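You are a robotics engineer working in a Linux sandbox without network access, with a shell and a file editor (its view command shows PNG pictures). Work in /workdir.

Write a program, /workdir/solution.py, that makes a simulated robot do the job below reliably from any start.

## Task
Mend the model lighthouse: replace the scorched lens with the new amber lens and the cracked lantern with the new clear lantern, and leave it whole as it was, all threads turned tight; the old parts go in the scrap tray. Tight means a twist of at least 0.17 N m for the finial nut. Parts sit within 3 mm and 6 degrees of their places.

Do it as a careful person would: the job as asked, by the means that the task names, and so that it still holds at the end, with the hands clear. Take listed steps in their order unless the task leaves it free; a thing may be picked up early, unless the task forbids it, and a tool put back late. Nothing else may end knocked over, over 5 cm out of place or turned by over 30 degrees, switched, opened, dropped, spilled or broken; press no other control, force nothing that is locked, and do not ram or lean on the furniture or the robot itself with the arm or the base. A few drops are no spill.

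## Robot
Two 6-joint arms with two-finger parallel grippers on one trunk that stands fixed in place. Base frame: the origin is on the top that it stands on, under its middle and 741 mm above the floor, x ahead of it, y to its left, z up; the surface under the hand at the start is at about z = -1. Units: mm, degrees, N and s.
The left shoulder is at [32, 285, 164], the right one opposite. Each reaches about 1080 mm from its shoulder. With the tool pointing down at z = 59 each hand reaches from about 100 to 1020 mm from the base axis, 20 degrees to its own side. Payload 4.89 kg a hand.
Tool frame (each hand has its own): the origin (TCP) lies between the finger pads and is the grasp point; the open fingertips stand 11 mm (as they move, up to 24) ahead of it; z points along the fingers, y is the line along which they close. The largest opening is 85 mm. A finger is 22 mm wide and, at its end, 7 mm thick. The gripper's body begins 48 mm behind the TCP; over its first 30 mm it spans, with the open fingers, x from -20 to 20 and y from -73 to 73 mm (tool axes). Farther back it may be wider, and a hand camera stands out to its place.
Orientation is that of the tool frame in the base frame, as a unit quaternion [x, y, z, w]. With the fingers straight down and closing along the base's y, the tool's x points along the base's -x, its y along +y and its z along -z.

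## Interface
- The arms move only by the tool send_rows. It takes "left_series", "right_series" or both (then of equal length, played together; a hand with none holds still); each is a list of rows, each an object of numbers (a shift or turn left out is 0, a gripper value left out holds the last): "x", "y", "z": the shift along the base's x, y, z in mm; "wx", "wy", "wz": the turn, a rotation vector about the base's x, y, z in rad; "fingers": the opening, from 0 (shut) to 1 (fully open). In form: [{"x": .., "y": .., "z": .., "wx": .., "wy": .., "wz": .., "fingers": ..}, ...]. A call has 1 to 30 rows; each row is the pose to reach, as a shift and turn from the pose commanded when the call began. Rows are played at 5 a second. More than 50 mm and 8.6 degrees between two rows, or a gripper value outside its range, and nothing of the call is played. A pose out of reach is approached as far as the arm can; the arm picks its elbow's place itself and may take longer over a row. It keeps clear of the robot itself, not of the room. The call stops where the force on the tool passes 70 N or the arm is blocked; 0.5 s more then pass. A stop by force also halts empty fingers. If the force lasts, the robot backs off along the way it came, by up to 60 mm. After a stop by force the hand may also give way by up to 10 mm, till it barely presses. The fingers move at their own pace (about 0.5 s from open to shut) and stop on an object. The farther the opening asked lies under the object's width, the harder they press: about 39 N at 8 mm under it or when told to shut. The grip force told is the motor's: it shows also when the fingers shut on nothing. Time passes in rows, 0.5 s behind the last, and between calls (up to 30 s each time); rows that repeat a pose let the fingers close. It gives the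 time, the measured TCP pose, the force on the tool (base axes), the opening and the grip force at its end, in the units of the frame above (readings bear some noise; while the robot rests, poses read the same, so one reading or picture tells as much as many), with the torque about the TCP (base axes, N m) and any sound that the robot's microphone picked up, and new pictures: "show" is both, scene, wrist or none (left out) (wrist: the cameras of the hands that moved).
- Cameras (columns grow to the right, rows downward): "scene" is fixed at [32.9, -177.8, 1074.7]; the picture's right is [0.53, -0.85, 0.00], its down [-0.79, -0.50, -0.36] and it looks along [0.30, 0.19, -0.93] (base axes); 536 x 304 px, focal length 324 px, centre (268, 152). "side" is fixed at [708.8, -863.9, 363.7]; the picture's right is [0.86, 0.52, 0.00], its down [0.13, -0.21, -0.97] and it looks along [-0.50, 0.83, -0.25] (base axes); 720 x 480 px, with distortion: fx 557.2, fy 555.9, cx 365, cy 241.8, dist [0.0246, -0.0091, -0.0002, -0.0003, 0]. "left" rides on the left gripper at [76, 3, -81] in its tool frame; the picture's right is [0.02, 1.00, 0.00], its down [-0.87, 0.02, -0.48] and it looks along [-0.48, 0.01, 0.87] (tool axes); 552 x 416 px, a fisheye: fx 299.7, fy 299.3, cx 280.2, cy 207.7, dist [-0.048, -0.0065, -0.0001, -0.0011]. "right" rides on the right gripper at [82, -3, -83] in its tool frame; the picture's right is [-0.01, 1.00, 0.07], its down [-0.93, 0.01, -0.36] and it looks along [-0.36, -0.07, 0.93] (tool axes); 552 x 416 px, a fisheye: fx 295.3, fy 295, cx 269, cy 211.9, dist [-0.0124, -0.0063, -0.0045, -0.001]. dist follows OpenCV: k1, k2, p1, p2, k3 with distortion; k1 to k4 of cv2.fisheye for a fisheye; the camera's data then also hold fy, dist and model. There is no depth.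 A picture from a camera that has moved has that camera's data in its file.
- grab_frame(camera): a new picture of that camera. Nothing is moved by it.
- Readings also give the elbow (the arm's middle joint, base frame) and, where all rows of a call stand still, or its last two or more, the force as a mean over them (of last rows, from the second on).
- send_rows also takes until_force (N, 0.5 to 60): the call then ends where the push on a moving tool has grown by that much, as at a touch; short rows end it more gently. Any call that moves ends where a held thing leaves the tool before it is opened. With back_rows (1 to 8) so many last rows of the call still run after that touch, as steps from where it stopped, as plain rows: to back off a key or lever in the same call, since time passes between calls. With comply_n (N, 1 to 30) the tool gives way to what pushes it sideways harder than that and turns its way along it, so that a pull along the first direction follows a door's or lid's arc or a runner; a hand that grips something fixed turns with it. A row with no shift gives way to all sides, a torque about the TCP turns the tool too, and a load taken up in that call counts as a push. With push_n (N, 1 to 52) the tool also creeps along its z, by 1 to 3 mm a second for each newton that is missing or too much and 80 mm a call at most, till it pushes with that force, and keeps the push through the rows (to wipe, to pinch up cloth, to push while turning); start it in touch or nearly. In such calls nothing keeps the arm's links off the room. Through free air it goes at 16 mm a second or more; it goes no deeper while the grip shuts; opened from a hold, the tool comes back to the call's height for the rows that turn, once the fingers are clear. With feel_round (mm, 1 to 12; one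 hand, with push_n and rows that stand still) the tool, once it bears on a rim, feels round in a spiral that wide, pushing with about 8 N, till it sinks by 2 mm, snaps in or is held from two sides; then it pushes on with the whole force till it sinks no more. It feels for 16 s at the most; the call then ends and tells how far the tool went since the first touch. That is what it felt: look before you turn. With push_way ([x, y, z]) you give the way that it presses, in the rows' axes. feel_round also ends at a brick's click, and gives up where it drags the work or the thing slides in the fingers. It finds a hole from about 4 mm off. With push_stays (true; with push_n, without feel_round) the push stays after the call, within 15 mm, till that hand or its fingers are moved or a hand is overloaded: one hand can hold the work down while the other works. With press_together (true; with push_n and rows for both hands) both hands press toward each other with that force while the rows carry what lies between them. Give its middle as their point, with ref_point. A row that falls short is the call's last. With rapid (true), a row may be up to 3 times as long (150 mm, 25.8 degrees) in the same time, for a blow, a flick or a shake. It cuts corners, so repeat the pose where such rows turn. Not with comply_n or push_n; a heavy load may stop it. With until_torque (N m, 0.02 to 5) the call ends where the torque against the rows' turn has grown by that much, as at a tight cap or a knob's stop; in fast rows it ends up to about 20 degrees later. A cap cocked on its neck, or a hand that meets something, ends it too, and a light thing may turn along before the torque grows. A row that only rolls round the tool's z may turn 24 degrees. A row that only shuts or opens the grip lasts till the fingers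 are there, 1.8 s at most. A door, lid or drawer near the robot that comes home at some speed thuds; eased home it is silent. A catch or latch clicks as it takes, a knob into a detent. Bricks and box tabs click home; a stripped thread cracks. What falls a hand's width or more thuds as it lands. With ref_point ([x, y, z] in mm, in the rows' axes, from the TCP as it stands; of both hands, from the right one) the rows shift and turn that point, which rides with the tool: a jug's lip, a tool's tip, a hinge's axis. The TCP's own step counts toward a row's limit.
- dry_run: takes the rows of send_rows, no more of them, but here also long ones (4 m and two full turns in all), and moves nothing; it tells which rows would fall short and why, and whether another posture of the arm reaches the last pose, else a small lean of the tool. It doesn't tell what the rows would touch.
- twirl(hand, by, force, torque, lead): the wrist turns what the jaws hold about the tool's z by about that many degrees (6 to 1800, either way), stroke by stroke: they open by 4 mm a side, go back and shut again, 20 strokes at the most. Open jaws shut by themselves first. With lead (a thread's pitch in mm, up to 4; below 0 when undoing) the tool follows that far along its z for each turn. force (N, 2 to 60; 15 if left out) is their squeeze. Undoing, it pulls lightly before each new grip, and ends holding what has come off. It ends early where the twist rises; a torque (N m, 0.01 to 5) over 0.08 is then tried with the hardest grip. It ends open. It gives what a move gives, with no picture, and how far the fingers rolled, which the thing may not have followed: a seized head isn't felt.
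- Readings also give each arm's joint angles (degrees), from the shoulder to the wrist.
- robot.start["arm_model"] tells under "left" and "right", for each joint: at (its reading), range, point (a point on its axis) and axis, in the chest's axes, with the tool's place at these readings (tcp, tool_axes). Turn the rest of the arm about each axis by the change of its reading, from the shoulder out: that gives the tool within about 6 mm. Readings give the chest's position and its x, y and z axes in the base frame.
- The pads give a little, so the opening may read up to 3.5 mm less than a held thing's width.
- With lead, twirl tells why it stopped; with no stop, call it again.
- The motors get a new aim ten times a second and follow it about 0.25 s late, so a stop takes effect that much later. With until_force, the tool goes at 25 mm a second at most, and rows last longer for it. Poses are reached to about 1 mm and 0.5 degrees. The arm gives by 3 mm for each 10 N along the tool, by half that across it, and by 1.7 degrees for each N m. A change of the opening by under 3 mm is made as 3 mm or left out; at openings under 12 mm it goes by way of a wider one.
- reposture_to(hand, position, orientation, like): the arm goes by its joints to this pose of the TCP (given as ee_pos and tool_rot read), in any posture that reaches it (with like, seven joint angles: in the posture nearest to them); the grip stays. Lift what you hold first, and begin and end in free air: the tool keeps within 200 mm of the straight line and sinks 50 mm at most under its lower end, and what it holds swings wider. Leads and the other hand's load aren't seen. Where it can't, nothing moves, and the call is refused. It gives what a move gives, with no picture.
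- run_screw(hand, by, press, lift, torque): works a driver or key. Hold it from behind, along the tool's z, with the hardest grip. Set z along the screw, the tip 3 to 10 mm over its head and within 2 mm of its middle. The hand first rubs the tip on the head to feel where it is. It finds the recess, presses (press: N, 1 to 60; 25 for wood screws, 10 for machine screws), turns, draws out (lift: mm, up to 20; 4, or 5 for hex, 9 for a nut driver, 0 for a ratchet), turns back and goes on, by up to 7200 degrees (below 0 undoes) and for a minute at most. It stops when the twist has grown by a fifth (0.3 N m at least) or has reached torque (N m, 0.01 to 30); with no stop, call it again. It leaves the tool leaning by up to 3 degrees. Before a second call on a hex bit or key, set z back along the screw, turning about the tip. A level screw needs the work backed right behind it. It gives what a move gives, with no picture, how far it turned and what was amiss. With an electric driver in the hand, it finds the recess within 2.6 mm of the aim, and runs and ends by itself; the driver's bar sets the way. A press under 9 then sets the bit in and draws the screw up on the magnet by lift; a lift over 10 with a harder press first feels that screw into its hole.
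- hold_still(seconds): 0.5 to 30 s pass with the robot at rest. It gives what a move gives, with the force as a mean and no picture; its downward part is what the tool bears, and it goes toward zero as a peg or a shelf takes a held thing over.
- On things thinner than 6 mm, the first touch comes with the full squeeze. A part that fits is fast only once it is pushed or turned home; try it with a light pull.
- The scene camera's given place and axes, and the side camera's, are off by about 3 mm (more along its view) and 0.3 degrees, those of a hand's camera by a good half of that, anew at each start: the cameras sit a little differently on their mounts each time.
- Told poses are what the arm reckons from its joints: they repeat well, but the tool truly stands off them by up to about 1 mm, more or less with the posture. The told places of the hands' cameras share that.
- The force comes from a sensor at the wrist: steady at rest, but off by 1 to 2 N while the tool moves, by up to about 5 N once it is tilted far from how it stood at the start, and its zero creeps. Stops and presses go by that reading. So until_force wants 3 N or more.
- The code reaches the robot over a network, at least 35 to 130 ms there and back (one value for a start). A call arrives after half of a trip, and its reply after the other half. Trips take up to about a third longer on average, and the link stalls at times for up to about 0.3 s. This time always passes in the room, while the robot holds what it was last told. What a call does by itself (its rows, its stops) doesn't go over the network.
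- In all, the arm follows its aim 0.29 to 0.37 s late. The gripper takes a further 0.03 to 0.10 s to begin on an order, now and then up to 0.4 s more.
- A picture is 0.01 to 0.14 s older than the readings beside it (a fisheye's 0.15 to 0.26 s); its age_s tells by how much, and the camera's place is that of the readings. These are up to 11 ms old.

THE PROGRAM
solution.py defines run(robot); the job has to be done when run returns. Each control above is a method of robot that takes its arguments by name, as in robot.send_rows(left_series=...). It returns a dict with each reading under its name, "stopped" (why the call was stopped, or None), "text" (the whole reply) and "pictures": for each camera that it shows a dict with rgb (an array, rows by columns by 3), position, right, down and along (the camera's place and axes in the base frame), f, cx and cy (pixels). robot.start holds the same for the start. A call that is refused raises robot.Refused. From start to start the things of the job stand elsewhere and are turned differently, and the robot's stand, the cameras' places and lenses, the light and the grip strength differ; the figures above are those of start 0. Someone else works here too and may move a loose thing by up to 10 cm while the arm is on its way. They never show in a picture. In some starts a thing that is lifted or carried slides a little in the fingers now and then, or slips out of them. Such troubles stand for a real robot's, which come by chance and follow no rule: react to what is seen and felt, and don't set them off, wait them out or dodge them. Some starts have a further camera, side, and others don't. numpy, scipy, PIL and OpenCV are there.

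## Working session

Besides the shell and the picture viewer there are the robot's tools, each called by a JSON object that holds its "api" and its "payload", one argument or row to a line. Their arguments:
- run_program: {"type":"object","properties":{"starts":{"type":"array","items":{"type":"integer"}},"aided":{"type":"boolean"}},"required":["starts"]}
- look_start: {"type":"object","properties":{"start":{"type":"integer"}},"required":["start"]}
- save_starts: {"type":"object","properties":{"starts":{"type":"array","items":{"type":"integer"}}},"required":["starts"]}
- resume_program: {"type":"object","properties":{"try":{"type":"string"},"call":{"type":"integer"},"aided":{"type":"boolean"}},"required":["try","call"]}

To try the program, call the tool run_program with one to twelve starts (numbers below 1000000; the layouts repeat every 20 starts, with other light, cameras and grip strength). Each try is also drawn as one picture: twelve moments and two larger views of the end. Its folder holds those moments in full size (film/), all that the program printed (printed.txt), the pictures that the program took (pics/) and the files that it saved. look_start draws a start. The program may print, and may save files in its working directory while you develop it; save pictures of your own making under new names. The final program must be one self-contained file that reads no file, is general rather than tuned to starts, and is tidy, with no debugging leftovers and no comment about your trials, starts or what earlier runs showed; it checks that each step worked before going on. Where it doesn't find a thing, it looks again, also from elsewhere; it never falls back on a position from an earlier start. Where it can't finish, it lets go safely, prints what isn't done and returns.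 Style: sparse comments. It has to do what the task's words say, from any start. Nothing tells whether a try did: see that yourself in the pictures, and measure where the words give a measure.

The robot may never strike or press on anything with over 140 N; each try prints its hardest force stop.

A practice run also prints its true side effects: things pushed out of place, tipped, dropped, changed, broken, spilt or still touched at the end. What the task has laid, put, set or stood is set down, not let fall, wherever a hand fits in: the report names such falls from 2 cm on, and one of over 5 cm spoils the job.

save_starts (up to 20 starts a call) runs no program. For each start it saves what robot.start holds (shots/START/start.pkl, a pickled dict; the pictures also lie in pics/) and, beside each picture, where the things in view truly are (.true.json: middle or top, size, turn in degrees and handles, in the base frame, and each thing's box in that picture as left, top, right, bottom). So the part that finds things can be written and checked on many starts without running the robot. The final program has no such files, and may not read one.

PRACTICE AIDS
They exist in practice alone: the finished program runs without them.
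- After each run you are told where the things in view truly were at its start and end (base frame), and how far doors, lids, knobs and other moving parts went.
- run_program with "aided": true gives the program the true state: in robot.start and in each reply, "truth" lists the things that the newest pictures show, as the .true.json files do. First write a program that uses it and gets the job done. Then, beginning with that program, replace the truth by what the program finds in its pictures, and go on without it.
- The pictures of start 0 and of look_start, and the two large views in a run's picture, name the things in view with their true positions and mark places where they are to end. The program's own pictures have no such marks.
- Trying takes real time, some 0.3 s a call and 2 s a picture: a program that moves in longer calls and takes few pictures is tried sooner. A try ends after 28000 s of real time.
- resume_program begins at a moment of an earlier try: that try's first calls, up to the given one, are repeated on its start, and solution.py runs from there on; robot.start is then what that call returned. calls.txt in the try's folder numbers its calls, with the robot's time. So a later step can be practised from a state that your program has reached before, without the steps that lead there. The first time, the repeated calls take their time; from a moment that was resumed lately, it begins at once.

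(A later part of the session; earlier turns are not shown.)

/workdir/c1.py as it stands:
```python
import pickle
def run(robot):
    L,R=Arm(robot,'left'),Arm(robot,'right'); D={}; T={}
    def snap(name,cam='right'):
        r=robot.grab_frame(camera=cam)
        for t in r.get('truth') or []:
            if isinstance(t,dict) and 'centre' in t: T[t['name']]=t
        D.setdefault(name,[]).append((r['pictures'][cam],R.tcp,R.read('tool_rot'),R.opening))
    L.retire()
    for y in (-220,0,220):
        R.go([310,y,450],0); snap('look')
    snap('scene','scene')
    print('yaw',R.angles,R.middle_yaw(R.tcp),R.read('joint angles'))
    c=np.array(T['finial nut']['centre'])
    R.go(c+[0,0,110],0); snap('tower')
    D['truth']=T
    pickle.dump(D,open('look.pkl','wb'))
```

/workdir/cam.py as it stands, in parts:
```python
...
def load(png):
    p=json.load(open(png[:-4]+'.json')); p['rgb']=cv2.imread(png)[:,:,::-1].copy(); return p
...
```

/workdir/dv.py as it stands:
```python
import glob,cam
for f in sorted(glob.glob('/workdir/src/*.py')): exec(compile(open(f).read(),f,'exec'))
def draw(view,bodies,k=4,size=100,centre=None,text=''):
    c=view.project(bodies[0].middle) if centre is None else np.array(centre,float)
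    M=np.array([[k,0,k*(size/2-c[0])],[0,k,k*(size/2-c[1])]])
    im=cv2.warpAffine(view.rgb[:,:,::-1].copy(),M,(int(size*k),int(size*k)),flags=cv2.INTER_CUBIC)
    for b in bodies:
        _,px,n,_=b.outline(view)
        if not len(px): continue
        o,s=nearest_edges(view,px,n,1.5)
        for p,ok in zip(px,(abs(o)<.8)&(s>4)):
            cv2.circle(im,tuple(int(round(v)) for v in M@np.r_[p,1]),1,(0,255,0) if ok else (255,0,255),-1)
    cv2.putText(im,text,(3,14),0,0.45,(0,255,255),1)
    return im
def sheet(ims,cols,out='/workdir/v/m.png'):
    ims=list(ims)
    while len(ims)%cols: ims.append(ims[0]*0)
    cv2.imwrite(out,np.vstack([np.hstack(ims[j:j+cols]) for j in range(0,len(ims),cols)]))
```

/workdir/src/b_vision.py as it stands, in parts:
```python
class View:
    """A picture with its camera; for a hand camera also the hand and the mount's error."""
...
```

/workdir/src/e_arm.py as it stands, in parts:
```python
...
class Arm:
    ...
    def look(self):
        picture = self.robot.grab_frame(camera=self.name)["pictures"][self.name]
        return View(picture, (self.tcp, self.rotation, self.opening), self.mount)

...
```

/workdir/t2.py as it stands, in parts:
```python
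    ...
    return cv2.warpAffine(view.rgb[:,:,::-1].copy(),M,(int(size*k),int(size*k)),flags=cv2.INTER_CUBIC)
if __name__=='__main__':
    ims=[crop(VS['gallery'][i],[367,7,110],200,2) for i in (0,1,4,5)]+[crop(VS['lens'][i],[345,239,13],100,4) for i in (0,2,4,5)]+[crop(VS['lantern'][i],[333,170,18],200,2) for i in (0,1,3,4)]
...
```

{"api": "run_program", "payload": {
  "starts": [20,21,22,23,24,25,26,27,28,29],
  "aided": true
}}

```text
start 20: the program ran to its end; ended at 15 s after 12 calls; force stops 0; side effects: none; picture: runs/019_start20/film.png
truly, at the start (base frame, mm): lighthouse tower middle [178.0, -48.0, 77.0], turned -122.0 degrees; amber lens middle [208.0, 191.0, 15.0], turned 10.0 degrees; clear lantern middle [226.0, 132.0, 21.0], turned 160.0 degrees; lantern roof middle [177.0, -48.0, 135.0], turned -122.0 degrees; finial nut middle [177.0, -48.0, 156.0], turned -122.0 degrees; cracked lantern middle [177.0, -48.0, 107.0], turned -122.0 degrees; scrap tray top [297.0, -332.0, 3.0], turned -87.0 degrees; book middle [433.0, 56.0, 99.0], turned -73.0 degrees; polishing cloth middle [361.0, -510.0, 17.0], its own corners [[441.0, -525.0, 0.0], [453.0, -450.0, 11.0], [252.0, -516.0, 0.0], [341.0, -627.0, 0.0]], 29% lying open; spares tray middle [209.0, 172.0, 5.0], turned -87.0 degrees
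truly, at the end (base frame, mm): lighthouse tower middle [178.0, -48.0, 77.0], turned -122.0 degrees; amber lens middle [208.0, 191.0, 15.0], turned 10.0 degrees; clear lantern middle [226.0, 132.0, 21.0], turned 160.0 degrees; lantern roof middle [177.0, -48.0, 135.0], turned -122.0 degrees; finial nut middle [177.0, -48.0, 156.0], turned -122.0 degrees; cracked lantern middle [177.0, -48.0, 107.0], turned -122.0 degrees; scrap tray top [297.0, -332.0, 3.0], turned -87.0 degrees; book middle [433.0, 56.0, 99.0], turned -73.0 degrees; spares tray middle [209.0, 172.0, 5.0], turned -87.0 degrees; scrap tray middle [297.0, -332.0, 11.0], turned -87.0 degrees
yaw [ 4.58359361e-04 -4.58364250e-01 -1.14589687e-01] 57.3706072309922 [57.2 30.8  0.  34.4 65.  89.7 57.3]

start 21: the program ran to its end; ended at 15 s after 12 calls; force stops 0; side effects: none; picture: runs/019_start21/film.png
truly, at the start (base frame, mm): lighthouse tower middle [367.0, 8.0, 79.0], turned -49.0 degrees; amber lens middle [346.0, 240.0, 13.0], turned 144.0 degrees; clear lantern middle [335.0, 171.0, 19.0], turned 170.0 degrees; lantern roof middle [367.0, 7.0, 140.0], turned -49.0 degrees; finial nut middle [367.0, 7.0, 163.0], turned -49.0 degrees; cracked lantern middle [367.0, 7.0, 111.0], turned -49.0 degrees; scrap tray top [328.0, -255.0, 0.0], turned -103.0 degrees; book middle [605.0, 92.0, 96.0], turned -167.0 degrees; pen pot middle [589.0, -92.0, 45.0], turned 100.0 degrees; red t-shirt middle [496.0, 451.0, 37.0], its own corners (two of the hem, then the upper outer ends) [[505.0, 524.0, 2.0], [511.0, 437.0, 2.0], [391.0, 446.0, 1.0], [583.0, 496.0, 1.0]], the middle of its top edge [417.0, 386.0, 5.0], 16% lying open
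truly, at the end (base frame, mm): lighthouse tower middle [367.0, 8.0, 79.0], turned -49.0 degrees; amber lens middle [346.0, 240.0, 13.0], turned 144.0 degrees; clear lantern middle [335.0, 171.0, 19.0], turned 170.0 degrees; lantern roof middle [367.0, 7.0, 140.0], turned -49.0 degrees; finial nut middle [367.0, 7.0, 163.0], turned -49.0 degrees; cracked lantern middle [367.0, 7.0, 111.0], turned -49.0 degrees; scrap tray top [328.0, -255.0, 0.0], turned -103.0 degrees; book middle [605.0, 92.0, 96.0], turned -167.0 degrees; pen pot middle [589.0, -92.0, 45.0], turned 100.0 degrees; spares tray middle [331.0, 214.0, 1.0], turned -99.0 degrees; scrap tray middle [328.0, -255.0, 8.0], turned -103.0 degrees
yaw [-0.11413316 -0.22895432 -0.22941085] 57.362877394309336 [57.3 31.   0.  34.4 65.  89.9 57.4]

start 22: the program ran to its end; ended at 15 s after 12 calls; force stops 0; side effects: none; picture: runs/019_start22/film.png
truly, at the start (base frame, mm): lighthouse tower middle [341.0, 43.0, 78.0], turned -66.0 degrees; amber lens middle [273.0, 340.0, 13.0], turned 143.0 degrees; clear lantern middle [323.0, 234.0, 19.0], turned -146.0 degrees; lantern roof middle [340.0, 42.0, 137.0], turned -66.0 degrees; finial nut middle [340.0, 42.0, 159.0], turned -66.0 degrees; cracked lantern middle [340.0, 42.0, 109.0], turned -66.0 degrees; scrap tray top [350.0, -143.0, 0.0], turned -83.0 degrees; water jug middle [560.0, 74.0, 101.0], turned 85.0 degrees; scrap tray middle [350.0, -143.0, 9.0], turned -83.0 degrees; red t-shirt middle [421.0, 542.0, 37.0], its own corners (two of the hem, then the upper outer ends) [[419.0, 616.0, 2.0], [437.0, 531.0, 2.0], [318.0, 523.0, 1.0], [500.0, 599.0, 1.0]], the middle of its top edge [352.0, 466.0, 5.0], 16%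 lying open; spares tray middle [301.0, 291.0, 2.0], turned -84.0 degrees; shirt basket middle [412.0, 545.0, 25.0], turned -178.0 degrees; polishing cloth middle [420.0, -380.0, 14.0], its own corners [[500.0, -397.0, -3.0], [514.0, -322.0, 9.0], [312.0, -383.0, -3.0], [397.0, -496.0, -3.0]], 29% lying open
truly, at the end (base frame, mm): lighthouse tower middle [341.0, 43.0, 78.0], turned -66.0 degrees; amber lens middle [273.0, 340.0, 13.0], turned 143.0 degrees; clear lantern middle [323.0, 234.0, 19.0], turned -146.0 degrees; lantern roof middle [340.0, 42.0, 137.0], turned -66.0 degrees; finial nut middle [340.0, 42.0, 159.0], turned -66.0 degrees; cracked lantern middle [340.0, 42.0, 109.0], turned -66.0 degrees; scrap tray top [350.0, -143.0, 0.0], turned -83.0 degrees; water jug middle [560.0, 74.0, 101.0], turned 85.0 degrees; scrap tray middle [350.0, -143.0, 9.0], turned -83.0 degrees; spares tray middle [301.0, 291.0, 2.0], turned -84.0 degrees
yaw [ 0.34376815 -0.45835967  0.00137506] 57.34709433603011 [57.2 30.7  0.  34.7 65.3 89.7 56.9]

start 23: the program ran to its end; ended at 15 s after 12 calls; force stops 0; side effects: none; picture: runs/019_start23/film.png
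truly, at the start (base frame, mm): lighthouse tower middle [177.0, -85.0, 78.0], turned -128.0 degrees; amber lens middle [195.0, 238.0, 13.0], turned -17.0 degrees; clear lantern middle [220.0, 128.0, 18.0], turned -27.0 degrees; lantern roof middle [176.0, -85.0, 137.0], turned -128.0 degrees; finial nut middle [176.0, -85.0, 159.0], turned -128.0 degrees; cracked lantern middle [176.0, -85.0, 109.0], turned -128.0 degrees; scrap tray top [220.0, -284.0, 0.0], turned -73.0 degrees; pen pot middle [482.0, -456.0, 45.0], turned 121.0 degrees; water jug middle [468.0, -110.0, 101.0], turned -166.0 degrees
truly, at the end (base frame, mm): lighthouse tower middle [177.0, -85.0, 78.0], turned -128.0 degrees; amber lens middle [195.0, 238.0, 13.0], turned -17.0 degrees; clear lantern middle [220.0, 128.0, 18.0], turned -27.0 degrees; lantern roof middle [176.0, -85.0, 137.0], turned -128.0 degrees; finial nut middle [176.0, -85.0, 159.0], turned -128.0 degrees; cracked lantern middle [176.0, -85.0, 109.0], turned -128.0 degrees; scrap tray top [220.0, -284.0, 0.0], turned -73.0 degrees; scrap tray middle [220.0, -284.0, 9.0], turned -73.0 degrees; water jug middle [468.0, -110.0, 101.0], turned -166.0 degrees; spares tray middle [212.0, 185.0, 2.0], turned -84.0 degrees
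yaw [ 0.00022918 -0.11459198 -0.22918258] 57.40328082588815 [57.4 30.9  0.  34.4 65.1 90.  57.4]

start 24: the program ran to its end; ended at 16 s after 12 calls; force stops 0; side effects: none; picture: runs/019_start24/film.png
truly, at the start (base frame, mm): lighthouse tower middle [330.0, -138.0, 82.0], turned -81.0 degrees; amber lens middle [280.0, 131.0, 14.0], turned 128.0 degrees; clear lantern middle [272.0, 54.0, 20.0], turned 24.0 degrees; lantern roof middle [330.0, -139.0, 143.0], turned -81.0 degrees; finial nut middle [330.0, -139.0, 166.0], turned -81.0 degrees; cracked lantern middle [330.0, -139.0, 114.0], turned -81.0 degrees; scrap tray top [235.0, -377.0, 2.0], turned -88.0 degrees; small spray bottle middle [552.0, -33.0, 110.0], turned -141.0 degrees; polishing cloth middle [330.0, -568.0, 16.0], its own corners [[408.0, -591.0, -1.0], [428.0, -517.0, 10.0], [222.0, -562.0, -1.0], [298.0, -681.0, -1.0]], 29% lying open
truly, at the end (base frame, mm): lighthouse tower middle [330.0, -138.0, 82.0], turned -81.0 degrees; amber lens middle [280.0, 131.0, 14.0], turned 128.0 degrees; clear lantern middle [272.0, 54.0, 20.0], turned 24.0 degrees; lantern roof middle [330.0, -139.0, 143.0], turned -81.0 degrees; finial nut middle [330.0, -139.0, 166.0], turned -81.0 degrees; cracked lantern middle [330.0, -139.0, 114.0], turned -81.0 degrees; scrap tray top [235.0, -377.0, 2.0], turned -88.0 degrees; small spray bottle middle [552.0, -33.0, 110.0], turned -141.0 degrees; scrap tray middle [235.0, -377.0, 10.0], turned -88.0 degrees; spares tray middle [268.0, 109.0, 3.0], turned -96.0 degrees
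yaw [-0.45813325 -0.22872102 -0.11550594] 57.4456855710853 [57.4 30.8  0.  34.6 65.3 89.9 57.8]

start 25: the program ran to its end; ended at 16 s after 12 calls; force stops 0; side effects: none; picture: runs/019_start25/film.png
truly, at the start (base frame, mm): lighthouse tower middle [345.0, -16.0, 75.0], turned -93.0 degrees; amber lens middle [354.0, 281.0, 8.0], turned 106.0 degrees; clear lantern middle [382.0, 171.0, 14.0], turned -127.0 degrees; lantern roof middle [344.0, -16.0, 137.0], turned -93.0 degrees; finial nut middle [344.0, -16.0, 159.0], turned -93.0 degrees; cracked lantern middle [344.0, -16.0, 107.0], turned -93.0 degrees; scrap tray top [400.0, -222.0, -5.0], turned -96.0 degrees; small spray bottle middle [567.0, 278.0, 104.0], turned -21.0 degrees; spares tray middle [366.0, 229.0, -3.0], turned -91.0 degrees; red t-shirt middle [474.0, 482.0, 32.0], its own corners (two of the hem, then the upper outer ends) [[473.0, 556.0, -3.0], [491.0, 471.0, -3.0], [371.0, 464.0, -4.0], [555.0, 538.0, -4.0]], the middle of its top edge [404.0, 408.0, 0.0], 16% lying open; scrap tray middle [400.0, -222.0, 4.0], turned -96.0 degrees; shirt basket middle [465.0, 486.0, 20.0], turned -178.0 degrees
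truly, at the end (base frame, mm): lighthouse tower middle [345.0, -16.0, 75.0], turned -93.0 degrees; amber lens middle [354.0, 281.0, 8.0], turned 106.0 degrees; clear lantern middle [382.0, 171.0, 14.0], turned -127.0 degrees; lantern roof middle [344.0, -16.0, 137.0], turned -93.0 degrees; finial nut middle [344.0, -16.0, 159.0], turned -93.0 degrees; cracked lantern middle [344.0, -16.0, 107.0], turned -93.0 degrees; scrap tray top [400.0, -222.0, -5.0], turned -96.0 degrees; scrap tray middle [400.0, -222.0, 4.0], turned -96.0 degrees; spares tray middle [366.0, 229.0, -3.0], turned -91.0 degrees; small spray bottle middle [567.0, 278.0, 104.0], turned -21.0 degrees
yaw [-3.43771927e-04 -3.43773990e-01  1.14590490e-01] 57.374624968776274 [57.3 30.7  0.  34.8 65.5 89.7 57.3]

start 26: the program ran to its end; ended at 15 s after 12 calls; force stops 0; side effects: none; picture: runs/019_start26/film.png
truly, at the start (base frame, mm): lighthouse tower middle [237.0, 50.0, 73.0], turned -70.0 degrees; amber lens middle [225.0, 301.0, 8.0], turned -34.0 degrees; clear lantern middle [223.0, 220.0, 13.0], turned 148.0 degrees; lantern roof middle [237.0, 50.0, 134.0], turned -70.0 degrees; finial nut middle [237.0, 50.0, 156.0], turned -70.0 degrees; cracked lantern middle [237.0, 50.0, 105.0], turned -70.0 degrees; scrap tray top [219.0, -141.0, -5.0], turned -76.0 degrees; cleaner bottle middle [477.0, -159.0, 116.0], turned 57.0 degrees; small spray bottle middle [517.0, 161.0, 103.0], turned 85.0 degrees; red t-shirt middle [362.0, 488.0, 32.0], its own corners (two of the hem, then the upper outer ends) [[358.0, 562.0, -4.0], [379.0, 478.0, -4.0], [260.0, 466.0, -4.0], [440.0, 548.0, -4.0]], the middle of its top edge [296.0, 411.0, -1.0], 16% lying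 open; shirt basket middle [353.0, 492.0, 21.0], turned -176.0 degrees
truly, at the end (base frame, mm): lighthouse tower middle [237.0, 50.0, 73.0], turned -70.0 degrees; amber lens middle [225.0, 301.0, 8.0], turned -34.0 degrees; clear lantern middle [223.0, 220.0, 13.0], turned 148.0 degrees; lantern roof middle [237.0, 50.0, 134.0], turned -70.0 degrees; finial nut middle [237.0, 50.0, 156.0], turned -70.0 degrees; cracked lantern middle [237.0, 50.0, 105.0], turned -70.0 degrees; scrap tray top [219.0, -141.0, -5.0], turned -76.0 degrees; scrap tray middle [219.0, -141.0, 3.0], turned -76.0 degrees; spares tray middle [224.0, 264.0, -4.0], turned -88.0 degrees; cleaner bottle middle [477.0, -159.0, 116.0], turned 57.0 degrees; small spray bottle middle [517.0, 161.0, 103.0], turned 85.0 degrees
yaw [ 1.14591559e-04 -1.14591635e-01 -1.14591406e-01] 57.3726167700814 [57.3 30.8  0.  34.5 65.2 89.9 57.4]

start 27: the program ran to its end; ended at 15 s after 12 calls; force stops 0; side effects: none; picture: runs/019_start27/film.png
truly, at the start (base frame, mm): lighthouse tower middle [307.0, 53.0, 79.0], turned -133.0 degrees; amber lens middle [280.0, 329.0, 14.0], turned -142.0 degrees; clear lantern middle [295.0, 271.0, 20.0], turned -136.0 degrees; lantern roof middle [306.0, 53.0, 139.0], turned -133.0 degrees; finial nut middle [306.0, 53.0, 161.0], turned -133.0 degrees; cracked lantern middle [306.0, 53.0, 111.0], turned -133.0 degrees; scrap tray top [360.0, -200.0, 1.0], turned -79.0 degrees; book middle [593.0, 126.0, 97.0], turned -166.0 degrees; red t-shirt middle [408.0, 517.0, 39.0], its own corners (two of the hem, then the upper outer ends) [[402.0, 591.0, 3.0], [426.0, 507.0, 3.0], [306.0, 492.0, 2.0], [484.0, 579.0, 2.0]], the middle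 of its top edge [344.0, 438.0, 6.0], 16% lying open; scrap tray middle [360.0, -200.0, 10.0], turned -79.0 degrees; shirt basket middle [399.0, 520.0, 26.0], turned -174.0 degrees; spares tray middle [300.0, 287.0, 3.0], turned -86.0 degrees
truly, at the end (base frame, mm): lighthouse tower middle [307.0, 53.0, 79.0], turned -133.0 degrees; amber lens middle [280.0, 329.0, 14.0], turned -142.0 degrees; clear lantern middle [295.0, 271.0, 20.0], turned -136.0 degrees; lantern roof middle [306.0, 53.0, 139.0], turned -133.0 degrees; finial nut middle [306.0, 53.0, 161.0], turned -133.0 degrees; cracked lantern middle [306.0, 53.0, 111.0], turned -133.0 degrees; scrap tray top [360.0, -200.0, 1.0], turned -79.0 degrees; book middle [593.0, 126.0, 97.0], turned -166.0 degrees; spares tray middle [300.0, 287.0, 3.0], turned -86.0 degrees; scrap tray middle [360.0, -200.0, 10.0], turned -79.0 degrees
yaw [-0.11470611  0.11470611 -0.1144767 ] 57.46200211207364 [57.5 30.9  0.  34.4 65.2 90.1 57.5]

start 28: the program ran to its end; ended at 18 s after 12 calls; force stops 0; side effects: none; picture: runs/019_start28/film.png
truly, at the start (base frame, mm): lighthouse tower middle [396.0, -151.0, 79.0], turned -107.0 degrees; amber lens middle [334.0, 157.0, 14.0], turned -75.0 degrees; clear lantern middle [324.0, 65.0, 20.0], turned -139.0 degrees; lantern roof middle [395.0, -151.0, 138.0], turned -107.0 degrees; finial nut middle [395.0, -151.0, 161.0], turned -107.0 degrees; cracked lantern middle [395.0, -151.0, 110.0], turned -107.0 degrees; scrap tray top [342.0, -363.0, 2.0], turned -117.0 degrees; book middle [575.0, 85.0, 97.0], turned 67.0 degrees; spares tray middle [333.0, 127.0, 3.0], turned -93.0 degrees; washing-up liquid middle [619.0, -156.0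, 110.0], turned -65.0 degrees; red t-shirt middle [465.0, 349.0, 39.0], its own corners (two of the hem, then the upper outer ends) [[467.0, 423.0, 3.0], [481.0, 337.0, 3.0], [361.0, 335.0, 2.0], [547.0, 402.0, 2.0]], the middle of its top edge [392.0, 277.0, 6.0], 16% lying open; polishing cloth middle [418.0, -572.0, 15.0], its own corners [[496.0, -592.0, -2.0], [514.0, -519.0, 10.0], [309.0, -569.0, -2.0], [389.0, -686.0, -2.0]], 29% lying open; shirt basket middle [456.0, 353.0, 26.0], turned 180.0 degrees
truly, at the end (base frame, mm): lighthouse tower middle [396.0, -151.0, 79.0], turned -107.0 degrees; amber lens middle [334.0, 157.0, 14.0], turned -75.0 degrees; clear lantern middle [324.0, 65.0, 20.0], turned -139.0 degrees; lantern roof middle [395.0, -151.0, 138.0], turned -107.0 degrees; finial nut middle [395.0, -151.0, 161.0], turned -107.0 degrees; cracked lantern middle [395.0, -151.0, 110.0], turned -107.0 degrees; scrap tray top [342.0, -363.0, 2.0], turned -117.0 degrees; washing-up liquid middle [619.0, -156.0, 110.0], turned -65.0 degrees; book middle [575.0, 85.0, 97.0], turned 67.0 degrees; scrap tray middle [342.0, -363.0, 10.0], turned -117.0 degrees; spares tray middle [333.0, 127.0, 3.0], turned -93.0 degrees
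yaw [-1.14591559e-04  1.14591635e-01 -1.14591406e-01] 57.37204823593959 [57.4 30.8  0.  34.5 65.3 90.2 57.4]

start 29: the program ran to its end; ended at 13 s after 12 calls; force stops 0; side effects: none; picture: runs/019_start29/film.png
truly, at the start (base frame, mm): lighthouse tower middle [274.0, -37.0, 75.0], turned -79.0 degrees; amber lens middle [206.0, 320.0, 8.0], turned -134.0 degrees; clear lantern middle [188.0, 242.0, 14.0], turned -74.0 degrees; lantern roof middle [273.0, -38.0, 137.0], turned -79.0 degrees; finial nut middle [273.0, -38.0, 159.0], turned -79.0 degrees; cracked lantern middle [273.0, -38.0, 107.0], turned -79.0 degrees; scrap tray top [269.0, -220.0, -5.0], turned -82.0 degrees; small spray bottle middle [461.0, 212.0, 104.0], turned -4.0 degrees
truly, at the end (base frame, mm): lighthouse tower middle [274.0, -37.0, 75.0], turned -79.0 degrees; amber lens middle [206.0, 320.0, 8.0], turned -134.0 degrees; clear lantern middle [188.0, 242.0, 14.0], turned -74.0 degrees; lantern roof middle [273.0, -38.0, 137.0], turned -79.0 degrees; finial nut middle [273.0, -38.0, 159.0], turned -79.0 degrees; cracked lantern middle [273.0, -38.0, 107.0], turned -79.0 degrees; scrap tray top [269.0, -220.0, -5.0], turned -82.0 degrees; scrap tray middle [269.0, -220.0, 4.0], turned -82.0 degrees; small spray bottle middle [461.0, 212.0, 104.0], turned -4.0 degrees; spares tray middle [218.0, 272.0, -4.0], turned -105.0 degrees
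yaw [ 0.00045837 -0.22918373 -0.2291819 ] 57.40985847529289 [57.4 30.9  0.  34.5 65.1 89.9 57.3]
```

```bash
cd /workdir && sed -i "/print('yaw'/d" c1.py && cat src/*.py c1.py > solution.py
```

```text
(no output)
```

{"api": "run_program", "payload": {
  "starts": [30,31,32,33,34,35,36,37,38,39],
  "aided": true
}}

```text
start 30: the program ran to its end; ended at 16 s after 12 calls; force stops 0; side effects: none; picture: runs/020_start30/film.png
truly, at the start (base frame, mm): lighthouse tower middle [156.0, -49.0, 73.0], turned -65.0 degrees; amber lens middle [325.0, 257.0, 8.0], turned -58.0 degrees; clear lantern middle [334.0, 196.0, 14.0], turned 165.0 degrees; lantern roof middle [156.0, -49.0, 133.0], turned -65.0 degrees; finial nut middle [156.0, -49.0, 155.0], turned -65.0 degrees; cracked lantern middle [156.0, -49.0, 104.0], turned -65.0 degrees; scrap tray top [307.0, -243.0, -5.0], turned -81.0 degrees; pen pot middle [387.0, -13.0, 40.0], turned -96.0 degrees; spares tray middle [345.0, 225.0, -3.0], turned -91.0 degrees; polishing cloth middle [402.0, -453.0, 9.0], its own corners [[480.0, -477.0, -8.0], [500.0, -404.0, 4.0], [293.0, -446.0, -8.0], [368.0, -567.0, -8.0]], 29% lying open; red t-shirt middle [485.0, 465.0, 32.0], its own corners (two of the hem, then the upper outer ends) [[489.0, 539.0, -3.0], [500.0, 453.0, -3.0], [380.0, 455.0, -4.0], [569.0, 515.0, -4.0]], the middle of its top edge [409.0, 396.0, 0.0], 16% lying open; shirt basket middle [476.0, 469.0, 20.0], turned 177.0 degrees
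truly, at the end (base frame, mm): lighthouse tower middle [156.0, -49.0, 73.0], turned -65.0 degrees; amber lens middle [325.0, 257.0, 8.0], turned -58.0 degrees; clear lantern middle [334.0, 196.0, 14.0], turned 165.0 degrees; lantern roof middle [156.0, -49.0, 133.0], turned -65.0 degrees; finial nut middle [156.0, -49.0, 155.0], turned -65.0 degrees; cracked lantern middle [156.0, -49.0, 104.0], turned -65.0 degrees; scrap tray top [307.0, -243.0, -5.0], turned -81.0 degrees; pen pot middle [387.0, -13.0, 40.0], turned -96.0 degrees; scrap tray middle [307.0, -243.0, 3.0], turned -81.0 degrees; spares tray middle [345.0, 225.0, -3.0], turned -91.0 degrees

start 31: the program ran to its end; ended at 14 s after 12 calls; force stops 0; side effects: none; picture: runs/020_start31/film.png
truly, at the start (base frame, mm): lighthouse tower middle [301.0, 1.0, 79.0], turned -74.0 degrees; amber lens middle [269.0, 210.0, 15.0], turned 151.0 degrees; clear lantern middle [276.0, 160.0, 21.0], turned 31.0 degrees; lantern roof middle [300.0, 1.0, 139.0], turned -74.0 degrees; finial nut middle [300.0, 1.0, 160.0], turned -74.0 degrees; cracked lantern middle [300.0, 1.0, 110.0], turned -74.0 degrees; scrap tray top [276.0, -234.0, 3.0], turned -120.0 degrees; water jug middle [533.0, 132.0, 104.0], turned -117.0 degrees; book middle [581.0, -317.0, 98.0], turned 87.0 degrees; red t-shirt middle [370.0, 421.0, 40.0], its own corners (two of the hem, then the upper outer ends) [[365.0, 495.0, 4.0], [387.0, 411.0, 4.0], [268.0, 398.0, 4.0], [447.0, 482.0, 4.0]], the middle of its top edge [305.0, 343.0, 7.0], 16% lying open; shirt basket middle [361.0, 424.0, 29.0], turned -175.0 degrees; spares tray middle [266.0, 183.0, 4.0], turned -75.0 degrees; scrap tray middle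 [276.0, -234.0, 12.0], turned -120.0 degrees; polishing cloth middle [411.0, -500.0, 16.0], its own corners [[491.0, -513.0, -1.0], [502.0, -438.0, 11.0], [303.0, -508.0, -1.0], [393.0, -617.0, 0.0]], 29% lying open
truly, at the end (base frame, mm): lighthouse tower middle [301.0, 1.0, 79.0], turned -74.0 degrees; amber lens middle [269.0, 210.0, 15.0], turned 151.0 degrees; clear lantern middle [276.0, 160.0, 21.0], turned 31.0 degrees; lantern roof middle [300.0, 1.0, 139.0], turned -74.0 degrees; finial nut middle [300.0, 1.0, 160.0], turned -74.0 degrees; cracked lantern middle [300.0, 1.0, 110.0], turned -74.0 degrees; scrap tray top [276.0, -234.0, 3.0], turned -120.0 degrees; spares tray middle [266.0, 183.0, 4.0], turned -75.0 degrees; water jug middle [533.0, 132.0, 104.0], turned -117.0 degrees; scrap tray middle [276.0, -234.0, 12.0], turned -120.0 degrees

start 32: the program ran to its end; ended at 15 s after 12 calls; force stops 0; side effects: none; picture: runs/020_start32/film.png
truly, at the start (base frame, mm): lighthouse tower middle [215.0, 10.0, 79.0], turned -97.0 degrees; amber lens middle [291.0, 262.0, 15.0], turned 9.0 degrees; clear lantern middle [253.0, 175.0, 20.0], turned -160.0 degrees; lantern roof middle [214.0, 10.0, 138.0], turned -97.0 degrees; finial nut middle [214.0, 10.0, 160.0], turned -97.0 degrees; cracked lantern middle [214.0, 10.0, 110.0], turned -97.0 degrees; scrap tray top [334.0, -259.0, 2.0], turned -74.0 degrees; small spray bottle middle [538.0, 202.0, 110.0], turned 21.0 degrees; red t-shirt middle [408.0, 444.0, 39.0], its own corners (two of the hem, then the upper outer ends) [[400.0, 518.0, 3.0], [425.0, 434.0, 3.0], [306.0, 418.0, 3.0], [483.0, 506.0, 3.0]], the middle of its top edge [344.0, 364.0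, 6.0], 16% lying open; shirt basket middle [398.0, 447.0, 27.0], turned -174.0 degrees; scrap tray middle [334.0, -259.0, 10.0], turned -74.0 degrees
truly, at the end (base frame, mm): lighthouse tower middle [215.0, 10.0, 79.0], turned -97.0 degrees; amber lens middle [291.0, 262.0, 15.0], turned 9.0 degrees; clear lantern middle [253.0, 175.0, 20.0], turned -160.0 degrees; lantern roof middle [214.0, 10.0, 138.0], turned -97.0 degrees; finial nut middle [214.0, 10.0, 160.0], turned -97.0 degrees; cracked lantern middle [214.0, 10.0, 110.0], turned -97.0 degrees; scrap tray top [334.0, -259.0, 2.0], turned -74.0 degrees; spares tray middle [276.0, 207.0, 4.0], turned -98.0 degrees; scrap tray middle [334.0, -259.0, 10.0], turned -74.0 degrees; small spray bottle middle [538.0, 202.0, 110.0], turned 21.0 degrees

start 33: the program ran to its end; ended at 14 s after 12 calls; force stops 0; side effects: none; picture: runs/020_start33/film.png
truly, at the start (base frame, mm): lighthouse tower middle [315.0, 18.0, 77.0], turned -122.0 degrees; amber lens middle [324.0, 235.0, 14.0], turned -47.0 degrees; clear lantern middle [310.0, 144.0, 20.0], turned 4.0 degrees; lantern roof middle [315.0, 18.0, 135.0], turned -122.0 degrees; finial nut middle [315.0, 18.0, 156.0], turned -122.0 degrees; cracked lantern middle [315.0, 18.0, 107.0], turned -122.0 degrees; scrap tray top [332.0, -275.0, 3.0], turned -117.0 degrees; water jug middle [537.0, 220.0, 103.0], turned -6.0 degrees; red t-shirt middle [424.0, 450.0, 40.0], its own corners (two of the hem, then the upper outer ends) [[422.0, 524.0, 4.0], [441.0, 439.0, 4.0], [321.0, 431.0, 3.0], [504.0, 507.0, 3.0]], the middle of its top edge [356.0, 375.0, 7.0], 16% lying open; shirt basket middle [415.0, 453.0, 27.0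], turned -178.0 degrees; spares tray middle [308.0, 202.0, 4.0], turned -88.0 degrees
truly, at the end (base frame, mm): lighthouse tower middle [315.0, 18.0, 77.0], turned -122.0 degrees; amber lens middle [324.0, 235.0, 14.0], turned -47.0 degrees; clear lantern middle [310.0, 144.0, 20.0], turned 4.0 degrees; lantern roof middle [315.0, 18.0, 135.0], turned -122.0 degrees; finial nut middle [315.0, 18.0, 156.0], turned -122.0 degrees; cracked lantern middle [315.0, 18.0, 107.0], turned -122.0 degrees; scrap tray top [332.0, -275.0, 3.0], turned -117.0 degrees; spares tray middle [308.0, 202.0, 4.0], turned -88.0 degrees; water jug middle [537.0, 220.0, 103.0], turned -6.0 degrees; scrap tray middle [332.0, -275.0, 11.0], turned -117.0 degrees

start 34: the program ran to its end; ended at 15 s after 12 calls; force stops 0; side effects: none; picture: runs/020_start34/film.png
truly, at the start (base frame, mm): lighthouse tower middle [339.0, 92.0, 68.0], turned -80.0 degrees; amber lens middle [281.0, 314.0, 6.0], turned -127.0 degrees; clear lantern middle [285.0, 237.0, 12.0], turned 105.0 degrees; lantern roof middle [338.0, 91.0, 125.0], turned -80.0 degrees; finial nut middle [338.0, 91.0, 147.0], turned -80.0 degrees; cracked lantern middle [338.0, 91.0, 98.0], turned -80.0 degrees; scrap tray top [265.0, -112.0, -6.0], turned -52.0 degrees; red t-shirt middle [382.0, 519.0, 31.0], its own corners (two of the hem, then the upper outer ends) [[376.0, 592.0, -4.0], [399.0, 508.0, -4.0], [280.0, 494.0, -5.0], [459.0, 579.0, -5.0]], the middle of its top edge [317.0, 440.0, -2.0], 16% lying open; shirt basket middle [373.0, 522.0, 19.0], turned -175.0 degrees; book middle [547.0, 263.0, 113.0], turned -57.0 degrees; washing-up liquid middle [586.0, -159.0, 103.0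], turned -12.0 degrees
truly, at the end (base frame, mm): lighthouse tower middle [339.0, 92.0, 68.0], turned -80.0 degrees; amber lens middle [281.0, 314.0, 6.0], turned -127.0 degrees; clear lantern middle [285.0, 237.0, 12.0], turned 105.0 degrees; lantern roof middle [338.0, 91.0, 125.0], turned -80.0 degrees; finial nut middle [338.0, 91.0, 147.0], turned -80.0 degrees; cracked lantern middle [338.0, 91.0, 98.0], turned -80.0 degrees; scrap tray top [265.0, -112.0, -6.0], turned -52.0 degrees; book middle [547.0, 263.0, 113.0], turned -57.0 degrees; spares tray middle [290.0, 270.0, -4.0], turned -98.0 degrees; scrap tray middle [265.0, -112.0, 2.0], turned -52.0 degrees; washing-up liquid middle [586.0, -159.0, 103.0], turned -12.0 degrees

start 35: the program ran to its end; ended at 15 s after 12 calls; force stops 0; side effects: none; picture: runs/020_start35/film.png
truly, at the start (base frame, mm): lighthouse tower middle [187.0, 42.0, 78.0], turned -68.0 degrees; amber lens middle [303.0, 280.0, 13.0], turned 21.0 degrees; clear lantern middle [338.0, 180.0, 19.0], turned 147.0 degrees; lantern roof middle [187.0, 41.0, 138.0], turned -68.0 degrees; finial nut middle [187.0, 41.0, 160.0], turned -68.0 degrees; cracked lantern middle [187.0, 41.0, 109.0], turned -68.0 degrees; scrap tray top [429.0, -172.0, 0.0], turned -84.0 degrees; red t-shirt middle [430.0, 495.0, 37.0], its own corners (two of the hem, then the upper outer ends) [[423.0, 569.0, 2.0], [447.0, 485.0, 2.0], [328.0, 470.0, 1.0], [506.0, 557.0, 1.0]], the middle of its top edge [366.0, 416.0, 5.0], 16% lying open; shirt basket middle [420.0, 498.0, 25.0], turned -174.0 degrees; cleaner bottle middle [650.0, -67.0, 122.0], turned 147.0 degrees; spares tray middle [330.0, 241.0, 2.0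], turned -78.0 degrees; scrap tray middle [429.0, -172.0, 9.0], turned -84.0 degrees
truly, at the end (base frame, mm): lighthouse tower middle [187.0, 42.0, 78.0], turned -68.0 degrees; amber lens middle [303.0, 280.0, 13.0], turned 21.0 degrees; clear lantern middle [338.0, 180.0, 19.0], turned 147.0 degrees; lantern roof middle [187.0, 41.0, 138.0], turned -68.0 degrees; finial nut middle [187.0, 41.0, 160.0], turned -68.0 degrees; cracked lantern middle [187.0, 41.0, 109.0], turned -68.0 degrees; scrap tray top [429.0, -172.0, 0.0], turned -84.0 degrees; spares tray middle [330.0, 241.0, 2.0], turned -78.0 degrees; scrap tray middle [429.0, -172.0, 9.0], turned -84.0 degrees

start 36: the program ran to its end; ended at 14 s after 12 calls; force stops 0; side effects: none; picture: runs/020_start36/film.png
truly, at the start (base frame, mm): lighthouse tower middle [344.0, -37.0, 73.0], turned -86.0 degrees; amber lens middle [330.0, 251.0, 8.0], turned 169.0 degrees; clear lantern middle [309.0, 189.0, 14.0], turned 180.0 degrees; lantern roof middle [343.0, -37.0, 133.0], turned -86.0 degrees; finial nut middle [343.0, -37.0, 155.0], turned -86.0 degrees; cracked lantern middle [343.0, -37.0, 104.0], turned -86.0 degrees; scrap tray top [265.0, -241.0, -4.0], turned -108.0 degrees; book middle [534.0, 118.0, 92.0], turned -143.0 degrees; red t-shirt middle [469.0, 437.0, 33.0], its own corners (two of the hem, then the upper outer ends) [[478.0, 510.0, -3.0], [484.0, 423.0, -3.0], [365.0, 433.0, -3.0], [557.0, 482.0, -3.0]], the middle of its top edge [391.0, 374.0, 0.0], 16% lying open; shirt basket middle [461.0, 442.0, 21.0], turned 174.0 degrees; spares tray middle [311.0, 208.0, -3.0], turned -98.0 degrees
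truly, at the end (base frame, mm): lighthouse tower middle [344.0, -37.0, 73.0], turned -86.0 degrees; amber lens middle [330.0, 251.0, 8.0], turned 169.0 degrees; clear lantern middle [309.0, 189.0, 14.0], turned 180.0 degrees; lantern roof middle [343.0, -37.0, 133.0], turned -86.0 degrees; finial nut middle [343.0, -37.0, 155.0], turned -86.0 degrees; cracked lantern middle [343.0, -37.0, 104.0], turned -86.0 degrees; scrap tray top [265.0, -241.0, -4.0], turned -108.0 degrees; book middle [534.0, 118.0, 92.0], turned -143.0 degrees; scrap tray middle [265.0, -241.0, 5.0], turned -108.0 degrees; spares tray middle [311.0, 208.0, -3.0], turned -98.0 degrees

start 37: the program ran to its end; ended at 15 s after 12 calls; force stops 0; side effects: none; picture: runs/020_start37/film.png
truly, at the start (base frame, mm): lighthouse tower middle [364.0, -20.0, 76.0], turned -120.0 degrees; amber lens middle [283.0, 243.0, 10.0], turned -117.0 degrees; clear lantern middle [291.0, 150.0, 16.0], turned 7.0 degrees; lantern roof middle [363.0, -20.0, 137.0], turned -120.0 degrees; finial nut middle [363.0, -20.0, 160.0], turned -120.0 degrees; cracked lantern middle [363.0, -20.0, 108.0], turned -120.0 degrees; scrap tray top [296.0, -253.0, -3.0], turned -103.0 degrees; red t-shirt middle [390.0, 456.0, 34.0], its own corners (two of the hem, then the upper outer ends) [[388.0, 530.0, -1.0], [407.0, 444.0, -1.0], [287.0, 436.0, -2.0], [470.0, 512.0, -2.0]], the middle of its top edge [322.0, 380.0, 1.0], 16% lying open; shirt basket middle [381.0, 459.0, 22.0], turned -178.0 degrees
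truly, at the end (base frame, mm): lighthouse tower middle [364.0, -20.0, 76.0], turned -120.0 degrees; amber lens middle [283.0, 243.0, 10.0], turned -117.0 degrees; clear lantern middle [291.0, 150.0, 16.0], turned 7.0 degrees; lantern roof middle [363.0, -20.0, 137.0], turned -120.0 degrees; finial nut middle [363.0, -20.0, 160.0], turned -120.0 degrees; cracked lantern middle [363.0, -20.0, 108.0], turned -120.0 degrees; scrap tray top [296.0, -253.0, -3.0], turned -103.0 degrees; scrap tray middle [296.0, -253.0, 6.0], turned -103.0 degrees; spares tray middle [276.0, 211.0, -1.0], turned -88.0 degrees

start 38: the program ran to its end; ended at 14 s after 12 calls; force stops 0; side effects: none; picture: runs/020_start38/film.png
truly, at the start (base frame, mm): lighthouse tower middle [303.0, 31.0, 76.0], turned -62.0 degrees; amber lens middle [370.0, 257.0, 11.0], turned 56.0 degrees; clear lantern middle [340.0, 162.0, 17.0], turned -98.0 degrees; lantern roof middle [302.0, 31.0, 136.0], turned -62.0 degrees; finial nut middle [302.0, 31.0, 158.0], turned -62.0 degrees; cracked lantern middle [302.0, 31.0, 107.0], turned -62.0 degrees; scrap tray top [389.0, -235.0, -2.0], turned -59.0 degrees; thick bleach bottle middle [597.0, 159.0, 127.0], turned 16.0 degrees; red t-shirt middle [473.0, 460.0, 36.0], its own corners (two of the hem, then the upper outer ends) [[479.0, 534.0, 0.0], [488.0, 447.0, 0.0], [368.0, 453.0, 0.0], [558.0, 508.0, 0.0]], the middle of its top edge [396.0, 393.0, 3.0], 16% lying open; shirt basket middle [464.0, 465.0, 27.0], turned 176.0 degrees; spares tray middle [347.0, 212.0, 0.0], turned -103.0 degrees; scrap tray middle [389.0, -235.0, 6.0], turned -59.0 degrees
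truly, at the end (base frame, mm): lighthouse tower middle [303.0, 31.0, 76.0], turned -62.0 degrees; amber lens middle [370.0, 257.0, 11.0], turned 56.0 degrees; clear lantern middle [340.0, 162.0, 17.0], turned -98.0 degrees; lantern roof middle [302.0, 31.0, 136.0], turned -62.0 degrees; finial nut middle [302.0, 31.0, 158.0], turned -62.0 degrees; cracked lantern middle [302.0, 31.0, 107.0], turned -62.0 degrees; scrap tray top [389.0, -235.0, -2.0], turned -59.0 degrees; spares tray middle [347.0, 212.0, 0.0], turned -103.0 degrees; thick bleach bottle middle [597.0, 159.0, 127.0], turned 16.0 degrees; scrap tray middle [389.0, -235.0, 6.0], turned -59.0 degrees

start 39: the program ran to its end; ended at 15 s after 12 calls; force stops 0; side effects: none; picture: runs/020_start39/film.png
truly, at the start (base frame, mm): lighthouse tower middle [335.0, -73.0, 80.0], turned -122.0 degrees; amber lens middle [308.0, 182.0, 16.0], turned -47.0 degrees; clear lantern middle [313.0, 112.0, 22.0], turned -86.0 degrees; lantern roof middle [334.0, -73.0, 138.0], turned -122.0 degrees; finial nut middle [334.0, -73.0, 160.0], turned -122.0 degrees; cracked lantern middle [334.0, -73.0, 110.0], turned -122.0 degrees; scrap tray top [390.0, -309.0, 3.0], turned -58.0 degrees; small spray bottle middle [535.0, 179.0, 112.0], turned 135.0 degrees; cleaner bottle middle [628.0, -101.0, 125.0], turned -63.0 degrees; washing-up liquid middle [694.0, -437.0, 112.0], turned -140.0 degrees; scrap tray middle [390.0, -309.0, 12.0], turned -58.0 degrees; spares tray middle [319.0, 164.0, 5.0], turned -93.0 degrees; red t-shirt middle [419.0, 395.0, 41.0], its own corners (two of the hem, then the upper outer ends) [[412.0, 468.0, 5.0], [437.0, 385.0, 5.0], [318.0, 369.0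, 5.0], [495.0, 457.0, 5.0]], the middle of its top edge [356.0, 315.0, 8.0], 16% lying open
truly, at the end (base frame, mm): lighthouse tower middle [335.0, -73.0, 80.0], turned -122.0 degrees; amber lens middle [308.0, 182.0, 16.0], turned -47.0 degrees; clear lantern middle [313.0, 112.0, 22.0], turned -86.0 degrees; lantern roof middle [334.0, -73.0, 138.0], turned -122.0 degrees; finial nut middle [334.0, -73.0, 160.0], turned -122.0 degrees; cracked lantern middle [334.0, -73.0, 110.0], turned -122.0 degrees; scrap tray top [390.0, -309.0, 3.0], turned -58.0 degrees; cleaner bottle middle [628.0, -101.0, 125.0], turned -63.0 degrees; spares tray middle [319.0, 164.0, 5.0], turned -93.0 degrees; scrap tray middle [390.0, -309.0, 12.0], turned -58.0 degrees; small spray bottle middle [535.0, 179.0, 112.0], turned 135.0 degrees
```

```bash
cd /workdir && cat > t4.py <<'EOF'
from dv import *
import pickle
np.set_printoptions(precision=2,suppress=True,linewidth=150)
def looks(i):
    D=pickle.load(open(glob.glob(f'/workdir/runs/0[12][09]_start{i}/look.pkl')[0],'rb'))
    return {k:(v if k=='truth' else [View(p,None if k=='scene' else (np.array(e),Rotation.from_quat(q),w)) for p,e,q,w in v]) for k,v in D.items()}
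if __name__=='__main__':
    ims=[]
    for i in range(20,40):
        D=looks(i); im=cv2.resize(D['look'][1].rgb[:,:,::-1],None,fx=.58,fy=.58,interpolation=cv2.INTER_AREA); cv2.putText(im,str(i),(3,14),0,.5,(0,255,255),1); ims.append(im)
    sheet(ims,5)
EOF
python3 t4.py
```

```text
(no output)
```

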